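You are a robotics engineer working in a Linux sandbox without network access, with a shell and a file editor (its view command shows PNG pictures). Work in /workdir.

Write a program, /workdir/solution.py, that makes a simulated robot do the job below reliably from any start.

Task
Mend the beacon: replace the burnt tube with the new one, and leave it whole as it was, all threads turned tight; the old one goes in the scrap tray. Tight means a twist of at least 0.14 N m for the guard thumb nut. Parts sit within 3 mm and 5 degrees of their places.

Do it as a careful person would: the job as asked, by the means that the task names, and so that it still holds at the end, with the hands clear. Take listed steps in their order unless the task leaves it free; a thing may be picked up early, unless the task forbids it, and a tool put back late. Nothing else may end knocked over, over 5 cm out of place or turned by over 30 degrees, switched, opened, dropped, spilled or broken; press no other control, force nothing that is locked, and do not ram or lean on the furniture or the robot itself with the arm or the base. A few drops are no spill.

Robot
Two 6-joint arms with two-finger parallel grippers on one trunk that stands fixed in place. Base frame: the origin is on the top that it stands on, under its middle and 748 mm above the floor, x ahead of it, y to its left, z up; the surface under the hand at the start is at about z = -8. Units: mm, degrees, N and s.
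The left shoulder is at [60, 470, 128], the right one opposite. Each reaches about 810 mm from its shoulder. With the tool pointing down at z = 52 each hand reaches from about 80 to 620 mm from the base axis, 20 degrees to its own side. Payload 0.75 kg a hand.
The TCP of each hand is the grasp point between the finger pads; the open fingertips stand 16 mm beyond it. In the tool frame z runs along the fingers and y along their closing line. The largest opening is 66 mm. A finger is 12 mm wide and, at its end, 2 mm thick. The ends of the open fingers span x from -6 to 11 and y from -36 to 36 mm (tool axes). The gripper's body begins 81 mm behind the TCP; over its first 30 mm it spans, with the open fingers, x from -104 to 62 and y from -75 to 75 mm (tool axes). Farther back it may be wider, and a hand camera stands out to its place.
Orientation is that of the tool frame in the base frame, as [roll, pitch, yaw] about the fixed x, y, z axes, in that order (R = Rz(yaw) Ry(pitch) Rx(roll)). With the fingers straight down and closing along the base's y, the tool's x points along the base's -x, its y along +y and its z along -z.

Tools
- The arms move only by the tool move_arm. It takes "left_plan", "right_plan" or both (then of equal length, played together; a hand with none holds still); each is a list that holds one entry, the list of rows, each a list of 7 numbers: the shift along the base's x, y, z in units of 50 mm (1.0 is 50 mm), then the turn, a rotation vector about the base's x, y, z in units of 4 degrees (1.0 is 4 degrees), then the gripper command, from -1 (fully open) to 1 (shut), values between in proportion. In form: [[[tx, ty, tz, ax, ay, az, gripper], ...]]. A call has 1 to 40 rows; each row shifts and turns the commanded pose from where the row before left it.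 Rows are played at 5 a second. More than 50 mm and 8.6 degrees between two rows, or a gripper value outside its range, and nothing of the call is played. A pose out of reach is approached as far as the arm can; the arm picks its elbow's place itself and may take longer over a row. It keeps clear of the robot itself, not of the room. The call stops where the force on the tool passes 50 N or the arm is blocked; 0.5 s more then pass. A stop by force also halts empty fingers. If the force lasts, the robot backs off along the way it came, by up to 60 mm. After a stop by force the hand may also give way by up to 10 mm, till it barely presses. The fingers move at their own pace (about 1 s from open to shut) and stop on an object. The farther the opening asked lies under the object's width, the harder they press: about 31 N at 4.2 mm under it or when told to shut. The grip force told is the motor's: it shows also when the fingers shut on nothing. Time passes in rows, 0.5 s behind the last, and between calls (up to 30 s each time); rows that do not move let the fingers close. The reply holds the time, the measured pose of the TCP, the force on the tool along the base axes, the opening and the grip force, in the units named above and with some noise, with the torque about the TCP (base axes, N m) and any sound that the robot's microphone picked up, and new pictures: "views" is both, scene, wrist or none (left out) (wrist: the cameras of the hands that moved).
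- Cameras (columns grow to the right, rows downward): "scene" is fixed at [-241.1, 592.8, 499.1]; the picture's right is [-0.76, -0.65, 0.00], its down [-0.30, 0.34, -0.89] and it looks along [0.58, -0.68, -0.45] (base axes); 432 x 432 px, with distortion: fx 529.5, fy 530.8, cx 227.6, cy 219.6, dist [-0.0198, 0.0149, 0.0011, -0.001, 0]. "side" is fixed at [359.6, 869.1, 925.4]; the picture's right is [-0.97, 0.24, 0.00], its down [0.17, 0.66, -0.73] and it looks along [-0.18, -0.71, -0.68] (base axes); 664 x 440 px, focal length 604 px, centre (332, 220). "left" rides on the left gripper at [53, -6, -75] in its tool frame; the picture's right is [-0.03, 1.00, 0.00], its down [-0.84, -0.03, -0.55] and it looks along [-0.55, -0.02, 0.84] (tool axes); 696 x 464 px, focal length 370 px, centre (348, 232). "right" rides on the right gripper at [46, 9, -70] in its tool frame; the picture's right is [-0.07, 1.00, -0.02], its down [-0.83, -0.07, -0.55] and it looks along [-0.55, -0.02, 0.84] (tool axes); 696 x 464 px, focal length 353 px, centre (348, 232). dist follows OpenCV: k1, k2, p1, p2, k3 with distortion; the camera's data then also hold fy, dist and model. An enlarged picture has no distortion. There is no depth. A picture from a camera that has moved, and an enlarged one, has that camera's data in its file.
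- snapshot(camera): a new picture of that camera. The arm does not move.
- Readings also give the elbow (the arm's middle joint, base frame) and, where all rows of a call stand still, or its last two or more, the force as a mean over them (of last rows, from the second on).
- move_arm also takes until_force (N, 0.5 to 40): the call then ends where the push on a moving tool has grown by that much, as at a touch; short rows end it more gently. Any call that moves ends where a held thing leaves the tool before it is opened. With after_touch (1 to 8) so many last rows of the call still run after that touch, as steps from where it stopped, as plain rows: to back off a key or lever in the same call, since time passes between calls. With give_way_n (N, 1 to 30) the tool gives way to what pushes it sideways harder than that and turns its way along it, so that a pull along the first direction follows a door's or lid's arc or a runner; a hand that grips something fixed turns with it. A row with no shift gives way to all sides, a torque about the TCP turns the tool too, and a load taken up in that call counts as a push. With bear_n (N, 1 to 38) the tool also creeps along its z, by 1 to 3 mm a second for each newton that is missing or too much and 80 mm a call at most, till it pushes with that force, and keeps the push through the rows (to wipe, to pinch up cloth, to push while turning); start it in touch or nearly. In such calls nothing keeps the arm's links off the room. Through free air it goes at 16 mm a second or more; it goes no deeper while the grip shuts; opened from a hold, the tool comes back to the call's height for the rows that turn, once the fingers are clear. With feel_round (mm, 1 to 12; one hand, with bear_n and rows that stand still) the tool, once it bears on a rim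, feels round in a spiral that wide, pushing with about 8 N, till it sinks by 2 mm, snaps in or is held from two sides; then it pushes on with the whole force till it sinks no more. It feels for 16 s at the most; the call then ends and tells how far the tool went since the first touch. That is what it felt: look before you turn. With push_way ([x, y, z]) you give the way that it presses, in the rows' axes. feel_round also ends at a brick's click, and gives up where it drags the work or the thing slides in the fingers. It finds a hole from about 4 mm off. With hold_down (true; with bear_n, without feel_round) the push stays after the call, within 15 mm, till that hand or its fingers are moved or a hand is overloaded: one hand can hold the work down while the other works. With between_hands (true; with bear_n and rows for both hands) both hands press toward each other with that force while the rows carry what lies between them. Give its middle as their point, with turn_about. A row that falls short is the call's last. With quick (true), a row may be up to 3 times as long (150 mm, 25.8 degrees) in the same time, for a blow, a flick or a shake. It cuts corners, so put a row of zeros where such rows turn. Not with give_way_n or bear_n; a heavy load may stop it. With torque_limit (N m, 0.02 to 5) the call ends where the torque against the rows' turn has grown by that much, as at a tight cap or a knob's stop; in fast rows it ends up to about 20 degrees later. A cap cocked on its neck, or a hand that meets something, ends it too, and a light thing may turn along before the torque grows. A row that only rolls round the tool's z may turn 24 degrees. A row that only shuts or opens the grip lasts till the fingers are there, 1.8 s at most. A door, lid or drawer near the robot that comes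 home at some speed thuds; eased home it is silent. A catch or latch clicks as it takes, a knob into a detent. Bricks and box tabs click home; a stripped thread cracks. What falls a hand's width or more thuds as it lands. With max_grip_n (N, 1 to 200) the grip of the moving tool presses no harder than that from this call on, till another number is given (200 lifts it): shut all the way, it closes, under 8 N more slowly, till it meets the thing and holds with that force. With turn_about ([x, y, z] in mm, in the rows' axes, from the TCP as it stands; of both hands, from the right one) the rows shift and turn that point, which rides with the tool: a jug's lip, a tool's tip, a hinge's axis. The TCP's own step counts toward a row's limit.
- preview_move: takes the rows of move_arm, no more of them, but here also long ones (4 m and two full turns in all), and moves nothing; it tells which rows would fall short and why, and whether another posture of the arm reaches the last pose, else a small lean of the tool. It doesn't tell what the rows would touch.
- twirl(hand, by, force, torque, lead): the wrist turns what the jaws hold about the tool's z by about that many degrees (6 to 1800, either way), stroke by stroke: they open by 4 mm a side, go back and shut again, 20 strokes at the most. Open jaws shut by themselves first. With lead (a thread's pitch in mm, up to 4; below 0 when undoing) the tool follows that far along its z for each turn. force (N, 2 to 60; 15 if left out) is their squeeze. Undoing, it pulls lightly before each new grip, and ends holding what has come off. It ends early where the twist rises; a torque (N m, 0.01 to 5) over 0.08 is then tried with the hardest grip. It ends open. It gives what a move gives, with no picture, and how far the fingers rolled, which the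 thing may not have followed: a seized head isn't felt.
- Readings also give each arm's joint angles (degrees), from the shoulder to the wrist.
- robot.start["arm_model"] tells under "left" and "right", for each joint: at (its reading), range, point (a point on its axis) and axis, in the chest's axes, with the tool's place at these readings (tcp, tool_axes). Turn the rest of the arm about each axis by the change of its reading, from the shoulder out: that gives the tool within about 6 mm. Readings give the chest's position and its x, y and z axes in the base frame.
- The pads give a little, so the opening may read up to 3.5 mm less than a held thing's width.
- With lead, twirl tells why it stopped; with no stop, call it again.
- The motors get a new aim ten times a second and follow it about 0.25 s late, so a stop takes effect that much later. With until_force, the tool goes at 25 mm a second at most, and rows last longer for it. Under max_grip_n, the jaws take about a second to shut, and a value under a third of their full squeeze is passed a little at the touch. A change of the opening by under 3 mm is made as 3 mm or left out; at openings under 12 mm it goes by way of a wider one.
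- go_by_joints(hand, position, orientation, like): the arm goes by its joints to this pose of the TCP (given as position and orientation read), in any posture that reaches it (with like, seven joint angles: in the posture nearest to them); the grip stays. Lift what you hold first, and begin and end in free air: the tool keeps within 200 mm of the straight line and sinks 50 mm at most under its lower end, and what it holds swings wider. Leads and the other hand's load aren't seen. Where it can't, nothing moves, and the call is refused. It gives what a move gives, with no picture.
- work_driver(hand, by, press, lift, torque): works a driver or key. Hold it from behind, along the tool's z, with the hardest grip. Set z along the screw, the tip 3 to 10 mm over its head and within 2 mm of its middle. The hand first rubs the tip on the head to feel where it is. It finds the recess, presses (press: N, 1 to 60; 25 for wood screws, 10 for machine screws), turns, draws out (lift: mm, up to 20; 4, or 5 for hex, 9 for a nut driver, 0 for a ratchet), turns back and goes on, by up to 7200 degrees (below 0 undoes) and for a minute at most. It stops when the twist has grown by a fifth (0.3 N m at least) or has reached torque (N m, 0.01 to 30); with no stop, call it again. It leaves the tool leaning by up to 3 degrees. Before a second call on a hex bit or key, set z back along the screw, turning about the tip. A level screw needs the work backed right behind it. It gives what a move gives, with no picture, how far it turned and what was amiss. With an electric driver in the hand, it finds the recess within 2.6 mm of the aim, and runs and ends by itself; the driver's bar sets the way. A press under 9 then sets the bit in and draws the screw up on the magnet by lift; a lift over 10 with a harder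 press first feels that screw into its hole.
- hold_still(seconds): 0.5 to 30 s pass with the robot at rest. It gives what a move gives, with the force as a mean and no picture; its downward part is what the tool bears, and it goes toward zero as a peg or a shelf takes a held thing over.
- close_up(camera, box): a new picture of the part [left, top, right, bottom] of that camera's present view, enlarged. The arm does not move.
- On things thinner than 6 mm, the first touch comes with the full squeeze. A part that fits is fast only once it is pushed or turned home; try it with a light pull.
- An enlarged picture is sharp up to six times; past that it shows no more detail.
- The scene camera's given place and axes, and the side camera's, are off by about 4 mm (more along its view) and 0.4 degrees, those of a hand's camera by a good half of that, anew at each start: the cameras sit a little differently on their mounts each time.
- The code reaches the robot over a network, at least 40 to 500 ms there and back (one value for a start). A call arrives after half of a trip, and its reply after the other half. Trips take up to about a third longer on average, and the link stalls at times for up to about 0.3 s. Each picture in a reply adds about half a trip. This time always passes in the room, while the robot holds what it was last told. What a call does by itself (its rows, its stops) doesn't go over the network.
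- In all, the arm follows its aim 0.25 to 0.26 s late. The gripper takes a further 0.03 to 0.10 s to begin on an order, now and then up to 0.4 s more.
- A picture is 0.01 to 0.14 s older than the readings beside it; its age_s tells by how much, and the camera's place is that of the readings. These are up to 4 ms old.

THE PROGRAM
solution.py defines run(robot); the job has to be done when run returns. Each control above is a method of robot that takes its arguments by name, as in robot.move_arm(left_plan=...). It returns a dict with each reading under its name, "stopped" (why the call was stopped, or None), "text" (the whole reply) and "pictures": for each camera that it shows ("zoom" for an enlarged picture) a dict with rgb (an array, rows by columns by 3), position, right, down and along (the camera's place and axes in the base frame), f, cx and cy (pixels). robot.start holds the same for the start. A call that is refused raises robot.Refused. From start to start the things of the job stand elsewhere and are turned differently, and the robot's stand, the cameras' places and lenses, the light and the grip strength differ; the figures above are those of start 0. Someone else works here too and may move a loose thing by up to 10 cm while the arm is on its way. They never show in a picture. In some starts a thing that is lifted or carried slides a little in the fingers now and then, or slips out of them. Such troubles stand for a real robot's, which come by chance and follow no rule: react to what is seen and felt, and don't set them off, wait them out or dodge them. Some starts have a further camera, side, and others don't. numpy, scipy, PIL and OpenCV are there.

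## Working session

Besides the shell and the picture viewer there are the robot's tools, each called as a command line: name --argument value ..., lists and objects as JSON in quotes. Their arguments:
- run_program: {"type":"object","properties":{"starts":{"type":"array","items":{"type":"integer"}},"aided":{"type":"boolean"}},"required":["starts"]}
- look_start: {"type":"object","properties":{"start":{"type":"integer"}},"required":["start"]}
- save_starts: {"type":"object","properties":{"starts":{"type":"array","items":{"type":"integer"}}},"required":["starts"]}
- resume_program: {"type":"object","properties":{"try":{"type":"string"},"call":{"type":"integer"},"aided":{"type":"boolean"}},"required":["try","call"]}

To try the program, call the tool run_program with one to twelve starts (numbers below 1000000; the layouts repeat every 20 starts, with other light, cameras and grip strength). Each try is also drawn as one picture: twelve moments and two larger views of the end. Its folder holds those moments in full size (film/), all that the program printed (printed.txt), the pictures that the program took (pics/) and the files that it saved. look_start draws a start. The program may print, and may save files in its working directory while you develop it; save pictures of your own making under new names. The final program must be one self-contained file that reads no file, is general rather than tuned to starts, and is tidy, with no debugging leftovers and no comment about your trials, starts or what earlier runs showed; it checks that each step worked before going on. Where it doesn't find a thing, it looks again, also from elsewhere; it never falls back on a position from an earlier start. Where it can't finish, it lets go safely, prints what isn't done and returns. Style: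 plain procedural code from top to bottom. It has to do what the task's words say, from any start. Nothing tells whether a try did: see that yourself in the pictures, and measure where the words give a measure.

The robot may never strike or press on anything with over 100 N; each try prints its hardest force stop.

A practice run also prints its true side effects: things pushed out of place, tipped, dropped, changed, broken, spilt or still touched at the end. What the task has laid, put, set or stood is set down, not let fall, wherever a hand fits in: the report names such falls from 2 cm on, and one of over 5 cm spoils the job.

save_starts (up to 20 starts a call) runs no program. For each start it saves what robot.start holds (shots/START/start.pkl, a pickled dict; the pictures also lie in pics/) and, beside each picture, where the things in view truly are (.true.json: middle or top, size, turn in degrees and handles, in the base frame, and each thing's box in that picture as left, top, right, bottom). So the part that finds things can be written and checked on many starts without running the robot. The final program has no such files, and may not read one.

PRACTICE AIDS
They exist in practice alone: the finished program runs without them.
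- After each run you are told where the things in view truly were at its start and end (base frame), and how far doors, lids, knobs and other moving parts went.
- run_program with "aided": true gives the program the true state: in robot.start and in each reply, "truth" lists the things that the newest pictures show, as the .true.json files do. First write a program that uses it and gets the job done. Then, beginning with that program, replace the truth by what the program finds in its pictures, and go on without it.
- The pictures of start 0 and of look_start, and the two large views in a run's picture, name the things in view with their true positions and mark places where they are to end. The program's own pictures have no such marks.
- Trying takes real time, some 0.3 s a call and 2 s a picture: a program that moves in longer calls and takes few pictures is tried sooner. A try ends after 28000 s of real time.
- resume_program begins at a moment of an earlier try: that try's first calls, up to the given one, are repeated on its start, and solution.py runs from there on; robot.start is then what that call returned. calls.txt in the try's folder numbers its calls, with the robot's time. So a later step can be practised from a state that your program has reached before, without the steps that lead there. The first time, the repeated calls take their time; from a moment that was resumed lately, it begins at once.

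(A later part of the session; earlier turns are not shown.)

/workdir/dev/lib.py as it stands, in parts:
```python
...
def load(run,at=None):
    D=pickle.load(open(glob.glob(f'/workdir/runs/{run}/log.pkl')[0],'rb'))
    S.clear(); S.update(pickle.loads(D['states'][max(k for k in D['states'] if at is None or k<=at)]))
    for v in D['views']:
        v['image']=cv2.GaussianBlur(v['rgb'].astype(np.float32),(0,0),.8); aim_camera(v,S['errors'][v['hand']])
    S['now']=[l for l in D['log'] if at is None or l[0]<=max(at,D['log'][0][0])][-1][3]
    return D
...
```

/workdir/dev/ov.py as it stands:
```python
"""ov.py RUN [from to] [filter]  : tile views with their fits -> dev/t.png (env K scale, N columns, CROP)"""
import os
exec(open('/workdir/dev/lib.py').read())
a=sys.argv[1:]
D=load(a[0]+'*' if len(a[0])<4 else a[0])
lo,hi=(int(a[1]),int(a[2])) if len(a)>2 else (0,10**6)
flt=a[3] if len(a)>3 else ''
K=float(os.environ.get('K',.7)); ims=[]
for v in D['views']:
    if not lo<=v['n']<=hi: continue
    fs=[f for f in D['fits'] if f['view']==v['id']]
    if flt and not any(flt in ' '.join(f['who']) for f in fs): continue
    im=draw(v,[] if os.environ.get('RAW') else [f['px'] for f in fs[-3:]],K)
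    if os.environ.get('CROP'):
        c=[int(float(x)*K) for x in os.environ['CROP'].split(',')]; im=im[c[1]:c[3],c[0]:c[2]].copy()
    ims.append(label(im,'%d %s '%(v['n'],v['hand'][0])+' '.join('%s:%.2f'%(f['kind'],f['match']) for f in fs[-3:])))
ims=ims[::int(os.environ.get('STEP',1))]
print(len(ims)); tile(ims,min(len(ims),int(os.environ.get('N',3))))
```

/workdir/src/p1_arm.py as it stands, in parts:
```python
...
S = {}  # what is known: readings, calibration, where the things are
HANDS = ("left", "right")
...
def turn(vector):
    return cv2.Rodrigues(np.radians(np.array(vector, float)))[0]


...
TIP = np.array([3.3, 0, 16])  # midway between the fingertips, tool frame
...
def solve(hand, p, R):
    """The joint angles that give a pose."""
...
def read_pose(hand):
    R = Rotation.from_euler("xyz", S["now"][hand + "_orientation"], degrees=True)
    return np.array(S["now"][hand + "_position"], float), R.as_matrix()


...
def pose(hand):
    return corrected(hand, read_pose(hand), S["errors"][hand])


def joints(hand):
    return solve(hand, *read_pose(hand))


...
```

```bash
cd /workdir && head -40 runs/018_start2/printed.txt | cut -c1-200; K=.55 N=4 python dev/ov.py 018_start2 53 200
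```

```text
[26 22s]   calibrate((({..} <base [155.  200.3  11.1] yaw -97.1 tilt 1.3 m 0.90>) ({..} <base [157.6 199.1  11.7] yaw -97.0 tilt 1.4 m 0.91>) ({..} <base [154.9 194.3  12.5] yaw -96.8 tilt 1.8 m 0.93>
[52 88s]   calibrate((({..} <base [157.  210.5  38.7] yaw -94.4 tilt 0.0 m -1.00>) ({..} <base [157.  210.5  38.7] yaw -94.4 tilt 0.0 m -1.00>) ({..} <base [157.  210.5  38.7] yaw -94.4 tilt 0.0 m -1.
[52 88s]   plan_pull() -> {..}
[52 88s] MARK stand_tube()
[55 97s]   see({..} <tube [436.7 472.5  14.3] yaw 76.9 tilt 103.0 m 0.79>) -> <tube [434.  471.9  14.8] yaw 77.0 tilt 103.0 m 0.90>
[55 97s]   find(left new tube) -> <tube [434.  471.9  14.8] yaw 77.0 tilt 103.0 m 0.90>
[58 102s]   see({..} <tube [434.  471.9  14.8] yaw 77.0 tilt 103.0 m 0.90>) -> <tube [434.6 471.4  14.8] yaw 76.8 tilt 102.8 m 0.93>
[62 107s]   close_on(left <tube [434.6 471.4  14.8] yaw 76.8 tilt 102.8 m 0.93> [430.16 452.32  23.11]) -> True
[64 108s]   check_hold(left {..}) -> True
[64 108s]   standing_place(left) -> <tube [320.  210.    5.8] yaw -118.0 tilt 35.0 m -1.00>
[68 113s]   check_hold(left {..}) -> True
[78 123s]   set_down(left new tube <tube [320.  210.    5.8] yaw -118.0 tilt 35.0 m -1.00>) -> None
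[81 127s]   see({..} <tube [320.9 209.4   5.8] yaw -118.0 tilt 35.0 m -1.00>) -> None
[81 127s]   find(left new tube) -> <tube [316.6 221.   14.6] yaw 38.2 tilt 102.9 m 0.90>
[84 132s]   see({..} <tube [316.6 221.   14.6] yaw 38.2 tilt 102.9 m 0.90>) -> <tube [316.  219.6  14.7] yaw 38.0 tilt 102.8 m 0.95>
[97 146s]   close_on(left <tube [316.  219.6  14.7] yaw 38.0 tilt 102.8 m 0.95> [300.61 207.5   23.04]) -> False
[101 152s]   see({..} <tube [316.6 221.   14.6] yaw 38.2 tilt 102.9 m 0.90>) -> <tube [311.7 222.6  14.5] yaw 49.6 tilt 102.8 m 0.95>
[101 152s]   find(left new tube) -> <tube [311.7 222.6  14.5] yaw 49.6 tilt 102.8 m 0.95>
[104 156s]   see({..} <tube [311.7 222.6  14.5] yaw 49.6 tilt 102.8 m 0.95>) -> <tube [312.3 222.   14.3] yaw 49.5 tilt 102.7 m 0.92>
[117 170s]   close_on(left <tube [312.3 222.   14.3] yaw 49.5 tilt 102.7 m 0.92> [299.56 207.07  22.71]) -> False
[121 175s]   see({..} <tube [311.7 222.6  14.5] yaw 49.6 tilt 102.8 m 0.95>) -> <tube [316.8 229.7  14.6] yaw 53.4 tilt 102.7 m 0.92>
[121 175s]   find(left new tube) -> <tube [316.8 229.7  14.6] yaw 53.4 tilt 102.7 m 0.92>
[124 180s]   see({..} <tube [316.8 229.7  14.6] yaw 53.4 tilt 102.7 m 0.92>) -> <tube [318.5 229.1  14.8] yaw 52.5 tilt 102.7 m 0.90>
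[129 185s]   close_on(left <tube [318.5 229.1  14.8] yaw 52.5 tilt 102.7 m 0.90> [306.82 213.42  23.24]) -> True
[131 186s]   check_hold(left {..}) -> True
[131 186s]   standing_place(left) -> <tube [300.  170.    5.8] yaw -114.3 tilt 35.0 m -1.00>
[134 190s]   check_hold(left {..}) -> True
[140 196s]   set_down(left new tube <tube [300.  170.    5.8] yaw -114.3 tilt 35.0 m -1.00>) -> None
[144 202s]   see({..} <tube [295.  164.7   5.8] yaw -114.3 tilt 35.0 m -1.00>) -> <tube [283.2 172.8   5.8] yaw -90.3 tilt 35.1 m 0.80>
[144 202s]   find(left new tube) -> <tube [283.2 172.8   5.8] yaw -90.3 tilt 35.1 m 0.80>
[147 205s]   see({..} <tube [283.2 172.8   5.8] yaw -90.3 tilt 35.1 m 0.80>) -> <tube [282.6 173.    5.4] yaw -88.0 tilt 35.2 m 0.66>
[160 219s]   close_on(left <tube [282.6 173.    5.4] yaw -88.0 tilt 35.2 m 0.66> [281.61 163.36  26.98]) -> False
[164 223s]   see({..} <tube [283.2 172.8   5.8] yaw -90.3 tilt 35.1 m 0.80>) -> <tube [287.1 175.3   5.8] yaw -80.1 tilt 35.1 m 0.73>
[164 223s]   find(left new tube) -> <tube [287.1 175.3   5.8] yaw -80.1 tilt 35.1 m 0.73>
[167 226s]   see({..} <tube [287.1 175.3   5.8] yaw -80.1 tilt 35.1 m 0.73>) -> <tube [286.1 176.4   5.6] yaw -76.2 tilt 35.2 m 0.62>
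[177 236s]   close_on(left <tube [286.1 176.4   5.6] yaw -76.2 tilt 35.2 m 0.62> [286.81 166.72  27.12]) -> True
[179 237s]   check_hold(left {..}) -> True
[179 237s]   standing_place(left) -> <tube [320.  210.    5.7] yaw -108.3 tilt 0.0 m -1.00>
[181 240s]   check_hold(left {..}) -> True
[193 251s]   set_down(left new tube <tube [320.  210.    5.7] yaw -108.3 tilt 0.0 m -1.00>) -> None
18
```

View /workdir/dev/t.png

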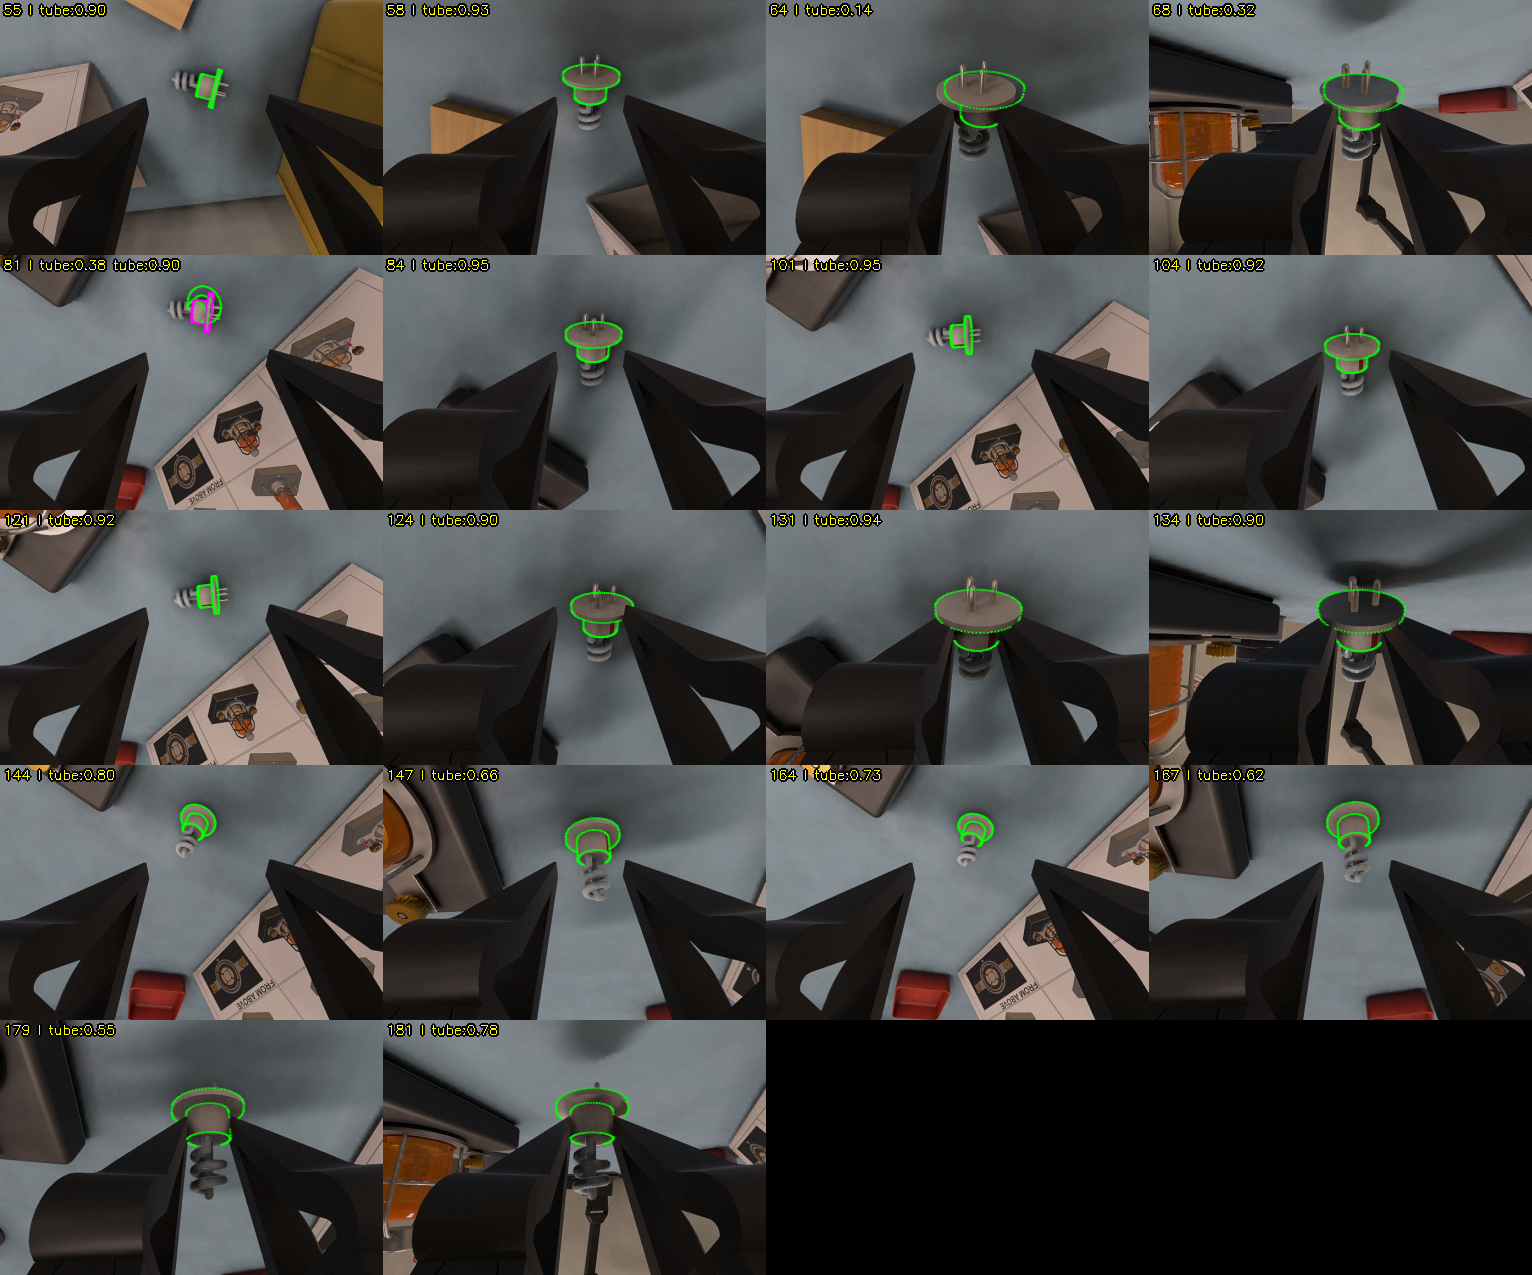

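View /workdir/runs/018_start14/film.png

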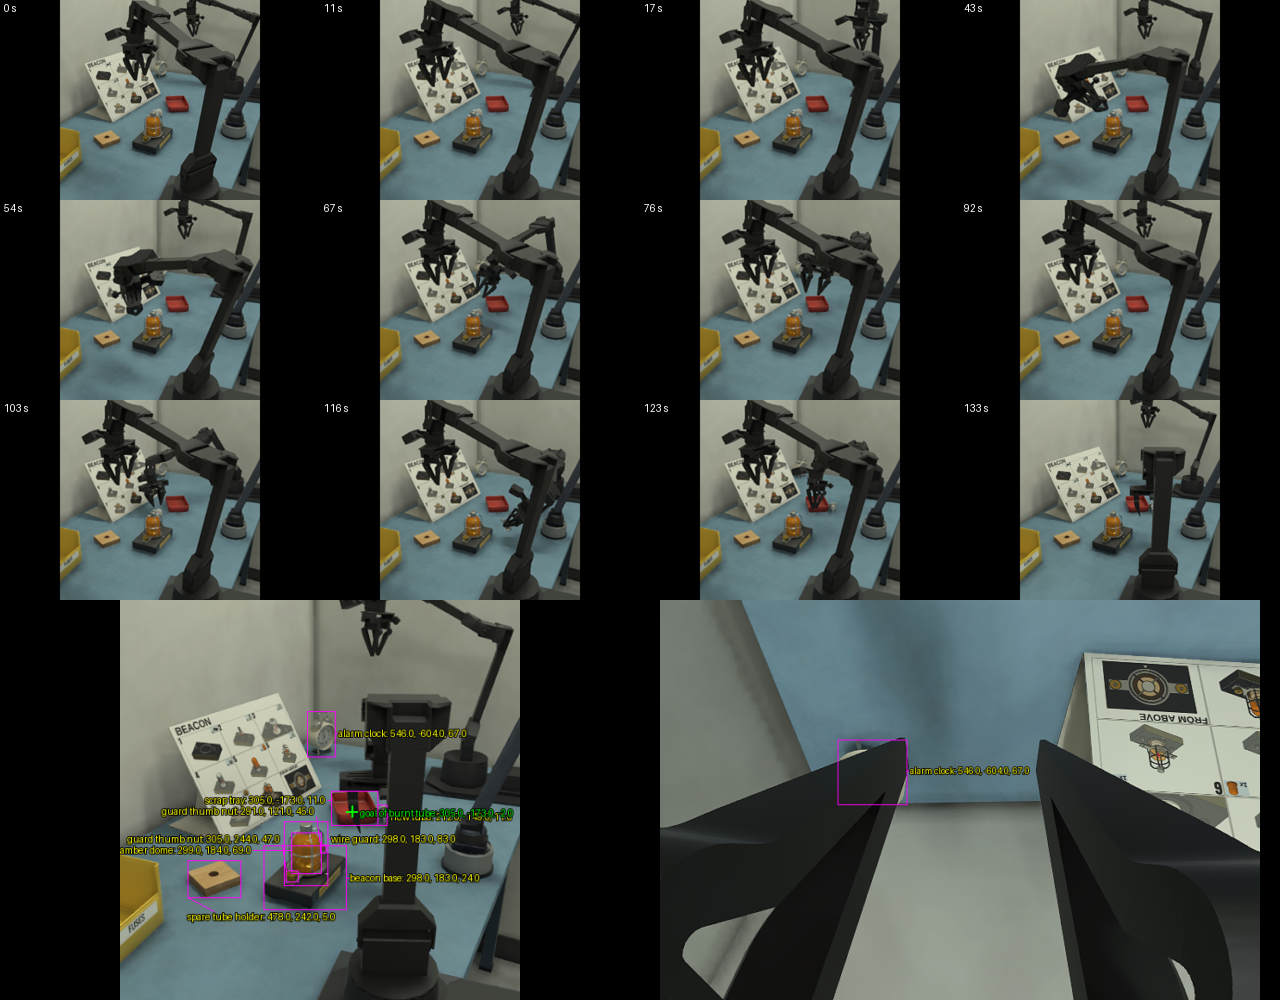

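```bash
cd /workdir && cat > dev/lg.py <<'E'
"""lg.py RUN from to : per-call poses"""
exec(open('/workdir/dev/lib.py').read())
a=sys.argv[1:]; D=load(a[0]); lo,hi=int(a[1]),int(a[2])
for n,c,k,r in D['log']:
    if lo<=n<=hi and c!='snapshot':
      S['now']=r
      for h in HANDS:
        if h+'_plan' in k or k.get('hand')==h:
            rows=np.array(k[h+'_plan'][0]) if h+'_plan' in k else np.zeros((1,7)); p,R=pose(h)
            print(n,h[0],'r%d'%len(rows),'d',(rows[:,:3].sum(0)*50).round(1),'tip',(p+R@TIP).round(1),'q',joints(h).round(1),'F',r[h+'_ft_force'],'T',r[h+'_ft_torque'][2],'w',r[h+'_width'],r[h+'_grasp_force'],r['stopped'] or '', r['lead'][h].round(1) if len(a)>3 else '')
E
python dev/lg.py 018_start2 82 99 1; python dev/lg.py 018_start14 66 80 1
```

```text
82 l r2 d [0. 0. 0.] tip [302.  214.6 125.1] q [-48.6  13.4  92.6   0.9  73.2   1.7] F [3.5, -3.1, -0.5] T -0.11 w 37.0 0.0  [-0.2 -1.7  2.3  0.1 -2.3 -1.5]
83 l r12 d [ -5.   -1.6 -86.9] tip [305.7 216.1  46.7] q [-54.7  20.2 101.   12.6  60.6  84.2] F [-0.3, -0.6, 2.1] T 0.12 w 37.0 0.0  [-0.2 -1.7  2.3  0.1 -2.3 -1.5]
85 l r1 d [-0.8 -4.3  0.2] tip [304.6 211.9  42.3] q [-56.2  20.3 102.2  14.8  58.2  81.2] F [3.1, -3.7, -1.2] T -0.07 w 37.0 0.1  [-1.5 -1.   0.4  2.2 -3.6 -3.3]
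86 l r1 d [8.7 6.6 4.7] tip [310.  217.3  43.2] q [-55.   20.1 102.3  14.9  58.2  80.2] F [2.7, -4.6, -1.5] T -0.06 w 37.0 0.0  [-1.3 -1.8  0.4  0.1 -0.1 -0.2]
87 l r1 d [-4.5 -5.3  3.8] tip [308.2 213.8  49.4] q [-55.6  19.  102.4  14.9  58.2  80.1] F [4.3, -3.5, -1.1] T -0.05 w 37.0 0.0  [-0.8 -2.3  0.3  0.1 -0.2 -0.2]
88 l r1 d [ -2.1  -2.6 -14.7] tip [304.8 213.8  39.2] q [-56.   20.8 102.3  14.8  58.3  80.1] F [-1.5, 3.9, 1.2] T -0.04 w 37.0 0.1  [-1.2 -1.9  0.2 -0.  -0.1 -0.1]
89 l r1 d [ 0.9 -1.8  7.9] tip [305.3 211.8  38.6] q [-56.2  20.9 102.1  14.9  58.   79.9] F [2.1, -1.3, -3.4] T 0.05 w 37.0 0.0  [-1.3 -0.8 -0.4 -0.1 -0.2  0.1]
90 l r1 d [4.9 9.5 5.8] tip [309.5 216.5  46. ] q [-55.2  19.8 102.   14.9  58.7  80. ] F [2.1, -3.7, -2.5] T 0.03 w 37.0 0.0  [-1.2 -2.2 -0.2 -0.2 -0.   0.4]
91 l r2 d [ -5.5  -0.4 -30.4] tip [306.5 217.2  25.4] q [-55.4  22.1 103.5  15.1  55.9  79.1] F [0.2, -0.6, 1.9] T -0.02 w 37.0 0.1  [-0.6 -2.5  0.5 -0.3 -0.4  0.6]
92 l r1 d [ -2.4  -3.2 -17. ] tip [304.1 213.8  11.7] q [-56.4  23.7 104.5  16.3  53.2  77.8] F [-0.4, 0.8, 8.0] T -0.04 w 37.5 7.4  [-1.2 -0.8  0.3  0.2 -0.1  0.2]
93 l r1 d [ 6.2  4.4 -8.4] tip [307.9 217.3  -0.2] q [-55.3  24.9 105.4  16.3  50.6  77.6] F [0.0, -1.4, 2.8] T 0.0 w 36.6 0.1  [-0.9 -0.3  0.3 -0.3 -0.1  0.5]
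94 l r2 d [0. 0. 0.] tip [307.7 217.5  -0.4] q [-55.3  25.  105.3  16.2  50.8  77.8] F [-0.6, -1.9, 6.9] T 0.08 w 33.6 18.3  [-0.5 -0.6 -0.1 -0.5  0.6  0.8]
95 l r2 d [0. 0. 0.] tip [307.8 217.5  -0.3] q [-55.3  25.  105.3  16.2  50.8  77.8] F [-0.3, -0.1, 0.4] T -0.03 w 36.6 0.0  [-0.5 -0.6 -0.1 -0.5  0.6  0.8]
96 l r3 d [ 0.9 -1.3 13.1] tip [305.3 221.4   2.3] q [-55.2  24.9 104.9  15.8  52.9  78.1] F [-0.5, 0.5, -4.4] T 0.04 w 36.6 0.0  [-0.5 -0.6 -0.1 -0.5  0.6  0.8]
97 l r2 d [ 2.2 -3.4 36.4] tip [306.9 216.8  36.8] q [-55.3  20.6 102.9  14.7  57.3  80.3] F [-0.6, -0.9, -2.8] T 0.04 w 36.6 0.1  [-0.6 -2.  -0.6 -0.5  0.1  1.2]
98 l r2 d [0. 0. 0.] tip [307.6 216.5  38.1] q [-55.2  20.6 102.7  14.6  57.6  80.3] F [-0.8, 1.1, -4.1] T 0.01 w 65.5 0.0  [-0.5 -0.4 -0.4 -0.2  0.1  0.2]
99 l r1 d [0.  0.  6.2] tip [307.4 217.   43. ] q [-55.3  20.1 102.2  14.6  58.6  80.6] F [-0.1, -0.2, -4.2] T 0.06 w 65.5 0.1  [-0.5 -0.4 -0.4 -0.2  0.1  0.2]
66 r r2 d [0. 0. 0.] tip [363.6 -48.4  -0.1] q [49.8 51.9 58.6 11.4 69.1 78. ] F [-1.8, -3.0, 2.3] T -0.06 w 22.5 17.6  [ 0.4 -0.2  4.6  1.4  0.5 -1.8]
67 r r6 d [18.7 14.9 52.7] tip [380.7 -37.   31.8] q [49.7 51.8 52.2  9.6 72.7 80.6] F [0.7, -0.8, -2.7] T 0.06 w 22.5 17.9  [ 0.4 -0.2  4.6  1.4  0.5 -1.8]
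69 r r10 d [-240.9  164.1    8.3] tip [185.9 110.6  53.1] q [ 94.1  68.2  30.4 -50.5  84.7  99.5] F [0.8, -12.9, 1.0] T 0.06 w 22.5 18.3  [ 0.4 -2.1  4.3  1.4  0.1 -1.6]
71 r r1 d [-26.1  -2.9 -11.9] tip [186.1 110.6  53.3] q [ 94.1  68.2  30.5 -50.6  84.7  99.6] F [1.5, -13.6, 0.2] T 0.07 w 22.5 17.7  [ 4.1  2.9 -0.4 -5.3  1.8  3.1]
72 r r1 d [-26.5  -0.8  -8.4] tip [186.1 110.6  53.3] q [ 94.1  68.2  30.5 -50.6  84.7  99.6] F [0.3, -13.2, 1.1] T 0.09 w 22.5 18.2  [  7.8   4.9   1.  -10.5   3.7   5.5]
73 r r1 d [-26.4  -0.8  -2.8] tip [186.1 110.6  53.3] q [ 94.1  68.2  30.5 -50.6  84.7  99.6] F [1.4, -12.6, 0.1] T 0.11 w 22.5 17.7  [ 11.6   6.9   1.6 -15.6   5.7   8. ]
74 r r1 d [-26.4  -0.8  -2.8] tip [186.1 110.6  53.3] q [ 94.1  68.2  30.5 -50.6  84.7  99.6] F [0.5, -12.9, 0.0] T 0.08 w 22.5 17.5  [ 15.3   8.5   1.9 -20.7   8.    9.8]
75 r r7 d [127.   -7.   70.1] tip [304.8 106.9 100.2] q [ 75.3  60.4  26.9 -25.3  75.4  88.9] F [0.2, -0.8, -3.1] T -0.05 w 22.3 17.1  [ 19.   10.2   2.3 -25.8  10.4  11.7]
76 r r2 d [0. 0. 0.] tip [305.2 107.5 103.7] q [ 75.3  60.5  26.1 -25.3  75.9  88.9] F [0.1, -0.1, -3.4] T 0.01 w 38.4 0.0  [ 18.8   7.7   3.5 -25.3   9.2  10.6]
77 r r15 d [-77.9  32.7  18.4] tip [219.7 145.1 136. ] q [75.2 60.7 17.2  0.9 79.3 77.7] F [-2.2, -5.0, -0.2] T -0.08 w 38.4 0.1  [ 18.8   7.7   3.5 -25.3   9.2  10.6]
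78 r r6 d [ 69.4 -72.4 130.9] tip [295.9  80.1 254.8] q [ 75.3  49.8  18.1 -24.3  86.   83.2] F [2.9, 11.1, 2.9] T 0.04 w 38.4 0.0  [ 18.9   8.    5.4 -25.9   0.1   9.9]
79 r r18 d [  34.5 -504.8   80. ] tip [ 321.6 -427.5  358.5] q [  7.6  -3.6  66.1   2.  109.9  15.7] F [1.8, 1.1, 1.0] T -0.09 w 38.4 0.1  [18.9  5.1  8.7 -0.1 -0.9 11.5]
80 l r2 d [0. 0. 0.] tip [317.9 372.9 315.9] q [-18.7   0.6  70.4  -3.4 111.  -21.5] F [4.3, -1.4, 4.2] T 0.08 w 66.0 0.0  [ 0.2 -0.4  2.6 -0.  -2.3  0.2]
```

```bash
cd /workdir && cat > dev/cmd.py <<'E'
exec(open('/workdir/dev/lib.py').read())
a=sys.argv[1:]; D=load(a[0]); h=a[1]
st=pickle.load(open('/workdir/shots/%s/start.pkl'%a[0].split('start')[1],'rb'))
S['now']=st; p,R=read_pose(h); q0=joints(h)
for n,c,k,r in D['log']:
    if h+'_plan' in k:
        for row_ in k[h+'_plan'][0]:
            p=p+np.array(row_[:3])*50; R=turn(np.array(row_[3:6])*4)@R
        S['now']=r; q=joints(h)
        if int(a[2])<=n<=int(a[3]): print(n,'q',q.round(0),'way',(q-q0).round(1),'lead',(solve(h,p,R)-q).round(2),(p-read_pose(h)[0]).round(1),r['stopped'] or '')
        q0=q
E
python dev/cmd.py 018_start2 left 0 100; python - <<'E'
import pickle
D=pickle.load(open('/workdir/runs/018_start14/log.pkl','rb'))
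for n,c,k,r in D['log']:
    if n in(69,71,75): print(r['text'][:600])
E
```

```text
1 q [ -9.   8.  63.   0. 111.  -9.] way [-0.6 -1.3 -5.8  0.   7.6 -0.5] lead [-0.18 -0.91 -0.11 -0.02 -0.18 -0.24] [-2.6 -0.7  5.6] 
3 q [-43.  24.  44.  -7. 120. -46.] way [-34.1  16.  -19.3  -6.7   9.4 -37.2] lead [ 0.26  0.94 -1.73 -0.69  0.51 -0.04] [ 2.7 -2.9  1.8] 
5 q [-63.  26.  39. -10. 119. -67.] way [-19.2   2.3  -5.1  -3.3  -0.6 -20.3] lead [ 0.15 -0.07  0.32 -0.83 -0.98 -0.44] [-0.3 -3.2 -0.8] 
7 q [-86.  19.  50.   0. 111. -86.] way [-23.4  -7.1  11.5  10.2  -8.  -19. ] lead [ 0.78 -1.64  1.22 -0.58 -0.97  0.07] [2.9 4.5 4.8] 
9 q [-70.   6.  67. -22. 113. -79.] way [ 15.8 -13.2  16.6 -22.4   1.4   6.6] lead [ 1.22 -1.52  1.98 -1.48 -0.67  1.51] [-0.6  5.7  0.2] 
11 q [-46.   4.  69. -13. 119. -51.] way [23.9 -2.1  1.8  9.   5.9 28. ] lead [ 0.52  0.4  -0.1  -0.68 -0.52  0.68] [ 2.7 -2.4 -1.3] 
13 q [-17.  -1.  71.  -1. 109. -17.] way [ 29.1  -4.3   2.4  12.3 -10.1  33.7] lead [ 0.09  0.04 -0.2  -0.01 -0.07  0.43] [0.8 0.2 0.8] 
27 q [-58. -12.  85.   0. 106. -54.] way [-40.4 -11.7  14.2   1.1  -2.9 -37. ] lead [ 0.15 -0.54  1.56 -0.48 -1.31 -0.08] [-1.  -0.3 -5.7] 
28 q [-118.   -0.  105.   29.   85. -150.] way [-60.9  11.8  20.   28.9 -20.4 -95.7] lead [ 0.1   0.12  0.67  0.31 -1.69 -0.68] [-0.4 -3.1 -4.2] 
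30 q [-39. -14. 108. -30.  86. -66.] way [ 79.9 -13.9   2.4 -59.1   0.8  84.1] lead [ 1.01 -0.17  1.   -1.64 -0.69  1.93] [ 0.1 -1.1 -1.7] 
32 q [-100.  -16.  108.   14.   86.  -52.] way [-61.   -1.6  -0.1  43.5  -0.2  14.1] lead [ 0.37  0.11  0.59 -0.17 -1.11  0.52] [ 0.5 -1.7 -3.6] 
34 q [-42. -16. 109. -17.  86.  56.] way [ 58.   -0.    0.8 -30.9   0.2 107.9] lead [-0.05  0.53  0.18  0.12 -0.58  0.52] [ 1.8 -1.2 -3.1] 
36 q [-104.  -12.  106.   29.   87.   68.] way [-62.    3.9  -2.7  46.    0.5  12. ] lead [-0.83 -0.5   1.23  1.56 -0.77 -0.9 ] [ 1.4  0.5 -1.7] 
38 q [-24.   0. 103. -32.  85. 153.] way [ 79.7  12.3  -3.  -61.2  -2.1  84.8] lead [ 0.41 -0.75  1.28 -0.34 -1.39  1.05] [ 0.   1.4 -2.6] 
40 q [-33.  -1.  74.   1. 105. -29.] way [  -9.5   -0.9  -28.7   33.1   20.1 -182.2] lead [ 0.08 -0.13  0.06 -0.48 -0.48 -0.31] [ 0.3 -1.6  0.4] 
41 q [-20.   3.  70.  -0. 107. -18.] way [13.3  3.3 -4.5 -1.1  2.3 11.3] lead [ 0.65  0.17 -0.19 -0.46 -0.04  0.77] [1.7 1.4 0.1] 
53 q [-20.   3.  70.  -1. 107. -18.] way [ 0.   0.1 -0.1 -0.1  0.1  0.1] lead [ 0.62  0.11 -0.07 -0.32 -0.17  0.69] [ 1.8  1.7 -0.2] 
54 q [-4. 14. 97. -1. 69.  2.] way [ 16.5  11.7  27.   -0.2 -38.3  19.6] lead [ 0.09  1.03 -0.32  0.09 -0.21  0.06] [ 2.3  0.8 -4.9] 
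56 q [-4. 14. 97. -1. 68.  2.] way [-0.   0.   0.1 -0.  -0.4  0. ] lead [ 0.1   1.03 -0.45  0.1   0.23  0.05] [ 1.5  0.9 -4.2] 
57 q [-11.  22.  99.  14.  59.  87.] way [-7.4  7.4  2.5 15.1 -9.3 85.1] lead [-0.88  0.47  0.64  1.59 -1.4  -1.15] [ 1.3 -2.1 -5. ] 
59 q [-11.  22. 100.  15.  58.  87.] way [-0.3  0.   0.7  0.6 -1.6 -0.3] lead [-0.8  -0.12  0.85  1.75 -1.63 -1.96] [ 1.6 -1.5 -1.9] 
60 q [-11.  24. 102.  15.  54.  85.] way [ 0.   2.3  1.6  0.4 -3.2 -1.3] lead [-0.34  0.59  0.53  1.94 -1.2  -1.91] [ 1.3  2.1 -5. ] 
61 q [-11.  25. 102.  16.  52.  84.] way [-0.   1.5  0.9  0.8 -2.1 -1. ] lead [-0.29  0.81  0.41  1.81 -1.21 -1.72] [ 1.5  1.8 -5.9] 
62 q [-11.  26. 102.  16.  52.  84.] way [-0.   0.3  0.1  0.   0.1 -0. ] lead [-0.25  0.54  0.35  1.79 -1.29 -1.69] [ 2.6  1.8 -4. ] 
63 q [-11.  24. 101.  15.  57.  86.] way [ 0.  -1.6 -1.5 -0.9  4.5  1.4] lead [-0.28 -0.75 -0.28  1.53 -1.37 -1.2 ] [ 8.7 -0.   6.9] 
65 q [-11.  20.  97.  14.  65.  88.] way [ 0.1 -4.5 -4.1 -1.2  8.2  2.7] lead [-0.4  -0.66 -0.13  1.36 -1.51 -1.19] [ 7.3 -0.5  5.8] 
66 q [-20.  26. 106. -56.  72. 129.] way [ -9.4   6.2   8.7 -70.7   7.1  41.2] lead [-0.7  -0.21  0.57 -0.7  -1.32  0.67] [-1.3 -3.9 -1.6] 
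67 q [-21.  31. 108. -59.  69. 138.] way [-0.4  4.8  1.9 -2.8 -3.3  8.1] lead [-0.75  0.41 -0.12 -0.22 -1.1   0.38] [ 0.1 -3.8 -3.8] 
69 q [-21.  33. 106. -57.  70. 135.] way [-0.5  2.4 -1.8  2.   0.9 -2.9] lead [-0.65  0.33 -0.84  0.02 -0.8  -0.34] [ 3.4 -4.6 -1.1] 
70 q [-21.  35. 105. -58.  69. 135.] way [-0.   1.5 -0.6 -0.5 -0.7  0.8] lead [-0.09  0.22 -0.67 -0.2  -1.25  0.49] [ 6.9 -2.1 -1.5] 
71 q [-21.  35. 105. -58.  68. 137.] way [ 0.   0.4  0.1 -0.4 -0.6  1.1] lead [-0.02  0.2  -0.02  0.02 -1.03  0.1 ] [ 2.6  0.2 -3.2] 
72 q [-21.  35. 105. -58.  68. 136.] way [ 0.1  0.5 -0.1  0.1  0.  -0.1] lead [-0.08  0.13  0.16 -0.01 -1.08  0.22] [ 1.6  0.2 -3.4] 
73 q [-21.  35. 105. -59.  68. 137.] way [ 0.1  0.   0.2 -0.5 -0.1  0.4] lead [-0.8   0.52  0.18  0.12 -1.31  0.35] [-2.2 -2.4 -6.5] 
74 q [-21.  35. 105. -59.  68. 137.] way [-0.   0.   0.  -0.  -0.   0.1] lead [-0.91  0.73  0.19  0.46 -1.51  0.38] [-3.1 -1.9 -8.8] 
75 q [-21.  35. 105. -58.  68. 137.] way [ 0.  -0.  -0.1  0.1  0.2 -0.1] lead [-0.41 -0.17 -0.4  -0.18 -1.18 -0.04] [ 4.2 -3.1  0. ] 
76 q [-21.  35. 105. -59.  68. 137.] way [ 0.   0.   0.  -0.4 -0.1  0.1] lead [-0.42 -0.2  -0.43  0.19 -1.13 -0.11] [ 3.7 -2.4 -0.3] 
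77 q [-21.  34. 105. -58.  70. 135.] way [ 0.  -1.4 -0.5  0.9  1.4 -2.3] lead [-0.44 -1.04 -0.51  0.14 -1.15  0.1 ] [ 5.3 -3.4  5.2] 
78 q [-21.  28. 104. -56.  73. 129.] way [-0.  -5.8 -1.3  1.6  3.5 -5.7] lead [-0.43 -1.12 -0.65  0.46 -0.91 -0.27] [ 4.4 -2.7  6.4] 
79 q [-21.  28. 103. -56.  73. 128.] way [-0.  -0.1 -0.2  0.4  0.1 -0.5] lead [-0.43 -1.05 -0.43  0.06 -1.    0.2 ] [ 3.9 -3.2  5.9] 
80 q [-49.  13.  93.   0.  73.   2.] way [ -27.6  -14.8  -10.8   56.4   -0.4 -126.2] lead [-0.25 -0.1  -0.34  0.68 -0.03 -0.64] [ 1.7 -0.9  2.4] 
82 q [-49.  13.  93.   1.  73.   2.] way [-0.  -0.1  0.   0.4  0.1 -0.6] lead [-0.22 -0.03 -0.39  0.26 -0.14 -0.09] [ 1.2 -2.2  2.2] 
83 q [-55.  20. 101.  13.  61.  84.] way [ -6.    6.8   8.4  11.6 -12.7  82.6] lead [-0.94  0.62  0.35  1.47 -1.18 -0.91] [-0.4 -3.1 -4.8] 
85 q [-56.  20. 102.  15.  58.  81.] way [-1.5  0.   1.3  2.2 -2.4 -3.1] lead [-0.84 -0.05  0.32  1.69 -1.09 -2.03] [ 0.9 -3.3 -0.1] 
86 q [-55.  20. 102.  15.  58.  80.] way [ 1.2 -0.2  0.1  0.1  0.  -1. ] lead [-0.33 -0.61  0.28  1.68 -1.12 -2.07] [ 3.9 -1.9  3.6] 
87 q [-56.  19. 102.  15.  58.  80.] way [-0.6 -1.1  0.1  0.1 -0.1 -0.1] lead [-0.76 -0.11  0.15  1.59 -1.1  -1.94] [ 1.7 -4.   1.1] 
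88 q [-56.  21. 102.  15.  58.  80.] way [-0.4  1.7 -0.1 -0.1  0.1 -0. ] lead [-0.77  0.93 -0.41  1.49 -1.21 -1.75] [ 2.7 -6.3 -3.2] 
89 q [-56.  21. 102.  15.  58.  80.] way [-0.1  0.2 -0.1  0.1 -0.3 -0.2] lead [-0.67 -0.5  -0.25  1.45 -1.04 -1.46] [ 3.3 -6.2  5.2] 
90 q [-55.  20. 102.  15.  59.  80.] way [ 0.9 -1.1 -0.1  0.   0.7  0.1] lead [-0.13 -0.8   0.52  1.35 -1.42 -1.26] [ 3.8 -1.3  3.5] 
91 q [-55.  22. 103.  15.  56.  79.] way [-0.2  2.3  1.4  0.2 -2.9 -0.9] lead [-0.76  0.9   0.36  1.87 -1.36 -1.75] [ 1.1 -2.2 -6.1] 
92 q [-56.  24. 105.  16.  53.  78.] way [-1.   1.6  1.1  1.2 -2.7 -1.3] lead [-0.43  1.43  0.26  1.48 -1.71 -1.65] [ 1.6 -2.1 -9.3] 
93 q [-55.  25. 105.  16.  51.  78.] way [ 1.1  1.3  0.9 -0.1 -2.5 -0.1] lead [-0.09  1.17 -0.19  1.38 -0.97 -1.41] [ 3.7 -1.2 -5.9] 
94 q [-55.  25. 105.  16.  51.  78.] way [ 0.   0.1 -0.1 -0.   0.2  0.1] lead [-0.09  1.08 -0.12  1.43 -1.12 -1.54] [ 3.8 -1.4 -5.6] 
95 q [-55.  25. 105.  16.  51.  78.] way [ 0. -0. -0. -0.  0.  0.] lead [-0.11  1.08 -0.1   1.43 -1.14 -1.56] [ 3.7 -1.4 -5.7] 
96 q [-55.  25. 105.  16.  53.  78.] way [ 0.  -0.1 -0.5 -0.4  2.1  0.3] lead [-0.12 -0.36 -0.51  1.35 -1.23 -1.03] [ 6.8 -6.2  4.9] 
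97 q [-55.  21. 103.  15.  57.  80.] way [-0.1 -4.3 -1.9 -1.1  4.4  2.2] lead [-0.06 -0.36 -0.7   1.46 -1.01 -1.06] [ 7.8 -5.6  6.4] 
98 q [-55.  21. 103.  15.  58.  80.] way [ 0.1 -0.  -0.3 -0.   0.3  0.1] lead [-0.12 -0.34 -0.44  1.51 -1.3  -1.11] [ 7.1 -5.3  5.1] 
99 q [-55.  20. 102.  15.  59.  81.] way [-0.  -0.5 -0.4 -0.1  1.1  0.3] lead [-0.1  -0.5  -0.52  1.37 -1.26 -1.04] [ 7.2 -5.7  6.4] 
100 q [-49.  12.  98.   3.  71.  -2.] way [  6.   -8.1  -4.4 -12.   12.1 -82.2] lead [ 0.23 -0.14 -1.03 -0.21 -0.06 -0.47] [ 4.2 -3.7  5.9] 
t: 112.7
left_position: [321.4, 370.0, 332.3]
left_orientation: [-177.7, -3.0, -178.4]
left_ft_force: [3.8, -1.1, 3.2]
left_ft_torque: [-0.02, -0.08, 0.11]
left_width: 66.0
left_grasp_force: 0.0
left_joint angles: [18.7, -10.7, 0.0, 81.6, 3.4, 111.0, 21.5]
left_elbow: [62.9, 469.0, 434.1]
right_position: [171.2, 119.5, 68.9]
right_orientation: [176.7, 50.1, 179.6]
right_ft_force: [0.8, -12.9, 1.0]
right_ft_torque: [-0.03, 0.08, 0.06]
right_width: 22.5
right_grasp_force: 18.3
right_joint angles: [94.1, 57.0, 0.0, 41.6, -50.5, 84.7, 99.5]
right_elbow: [39.2, -186.9, 242.0]
right hand out of reac
t: 113.7
left_position: [321.4, 370.0, 332.3]
left_orientation: [-177.7, -3.0, -178.4]
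left_ft_force: [4.4, -2.1, 2.7]
left_ft_torque: [0.02, -0.07, 0.07]
left_width: 66.0
left_grasp_force: 0.1
left_joint angles: [18.7, -10.7, 0.0, 81.6, 3.4, 111.0, 21.5]
left_elbow: [62.9, 469.0, 434.1]
right_position: [171.3, 119.5, 69.0]
right_orientation: [176.7, 50.2, 179.6]
right_ft_force: [1.5, -13.6, 0.2]
right_ft_torque: [-0.02, 0.09, 0.07]
right_width: 22.5
right_grasp_force: 17.7
right_joint angles: [94.1, 57.0, 0.0, 41.6, -50.5, 84.8, 99.5]
right_elbow: [40.1, -186.8, 242.0]
right hand out of reach
t: 118.2
left_position: [321.4, 370.0, 332.3]
left_orientation: [-177.7, -3.0, -178.4]
left_ft_force: [3.8, -2.1, 2.8]
left_mean force: [3.98, -2.32, 3.18]
left_ft_torque: [0.03, -0.1, 0.13]
left_width: 66.0
left_grasp_force: 0.0
left_joint angles: [18.7, -10.7, 0.0, 81.6, 3.4, 111.0, 21.5]
left_elbow: [62.9, 469.0, 434.1]
right_position: [298.0, 112.7, 120.5]
right_orientation: [163.0, 25.6, 165.2]
right_ft_force: [0.2, -0.8, -3.1]
right_mean force: [0.44, 1.4, -3.22]
right_ft_torque: [0.05, -0.06, -0.05]
right_width: 22.3
right_grasp_force: 17.1
right_joint angles: [75.3, 49.2, 0.0, 38.1, -2
```

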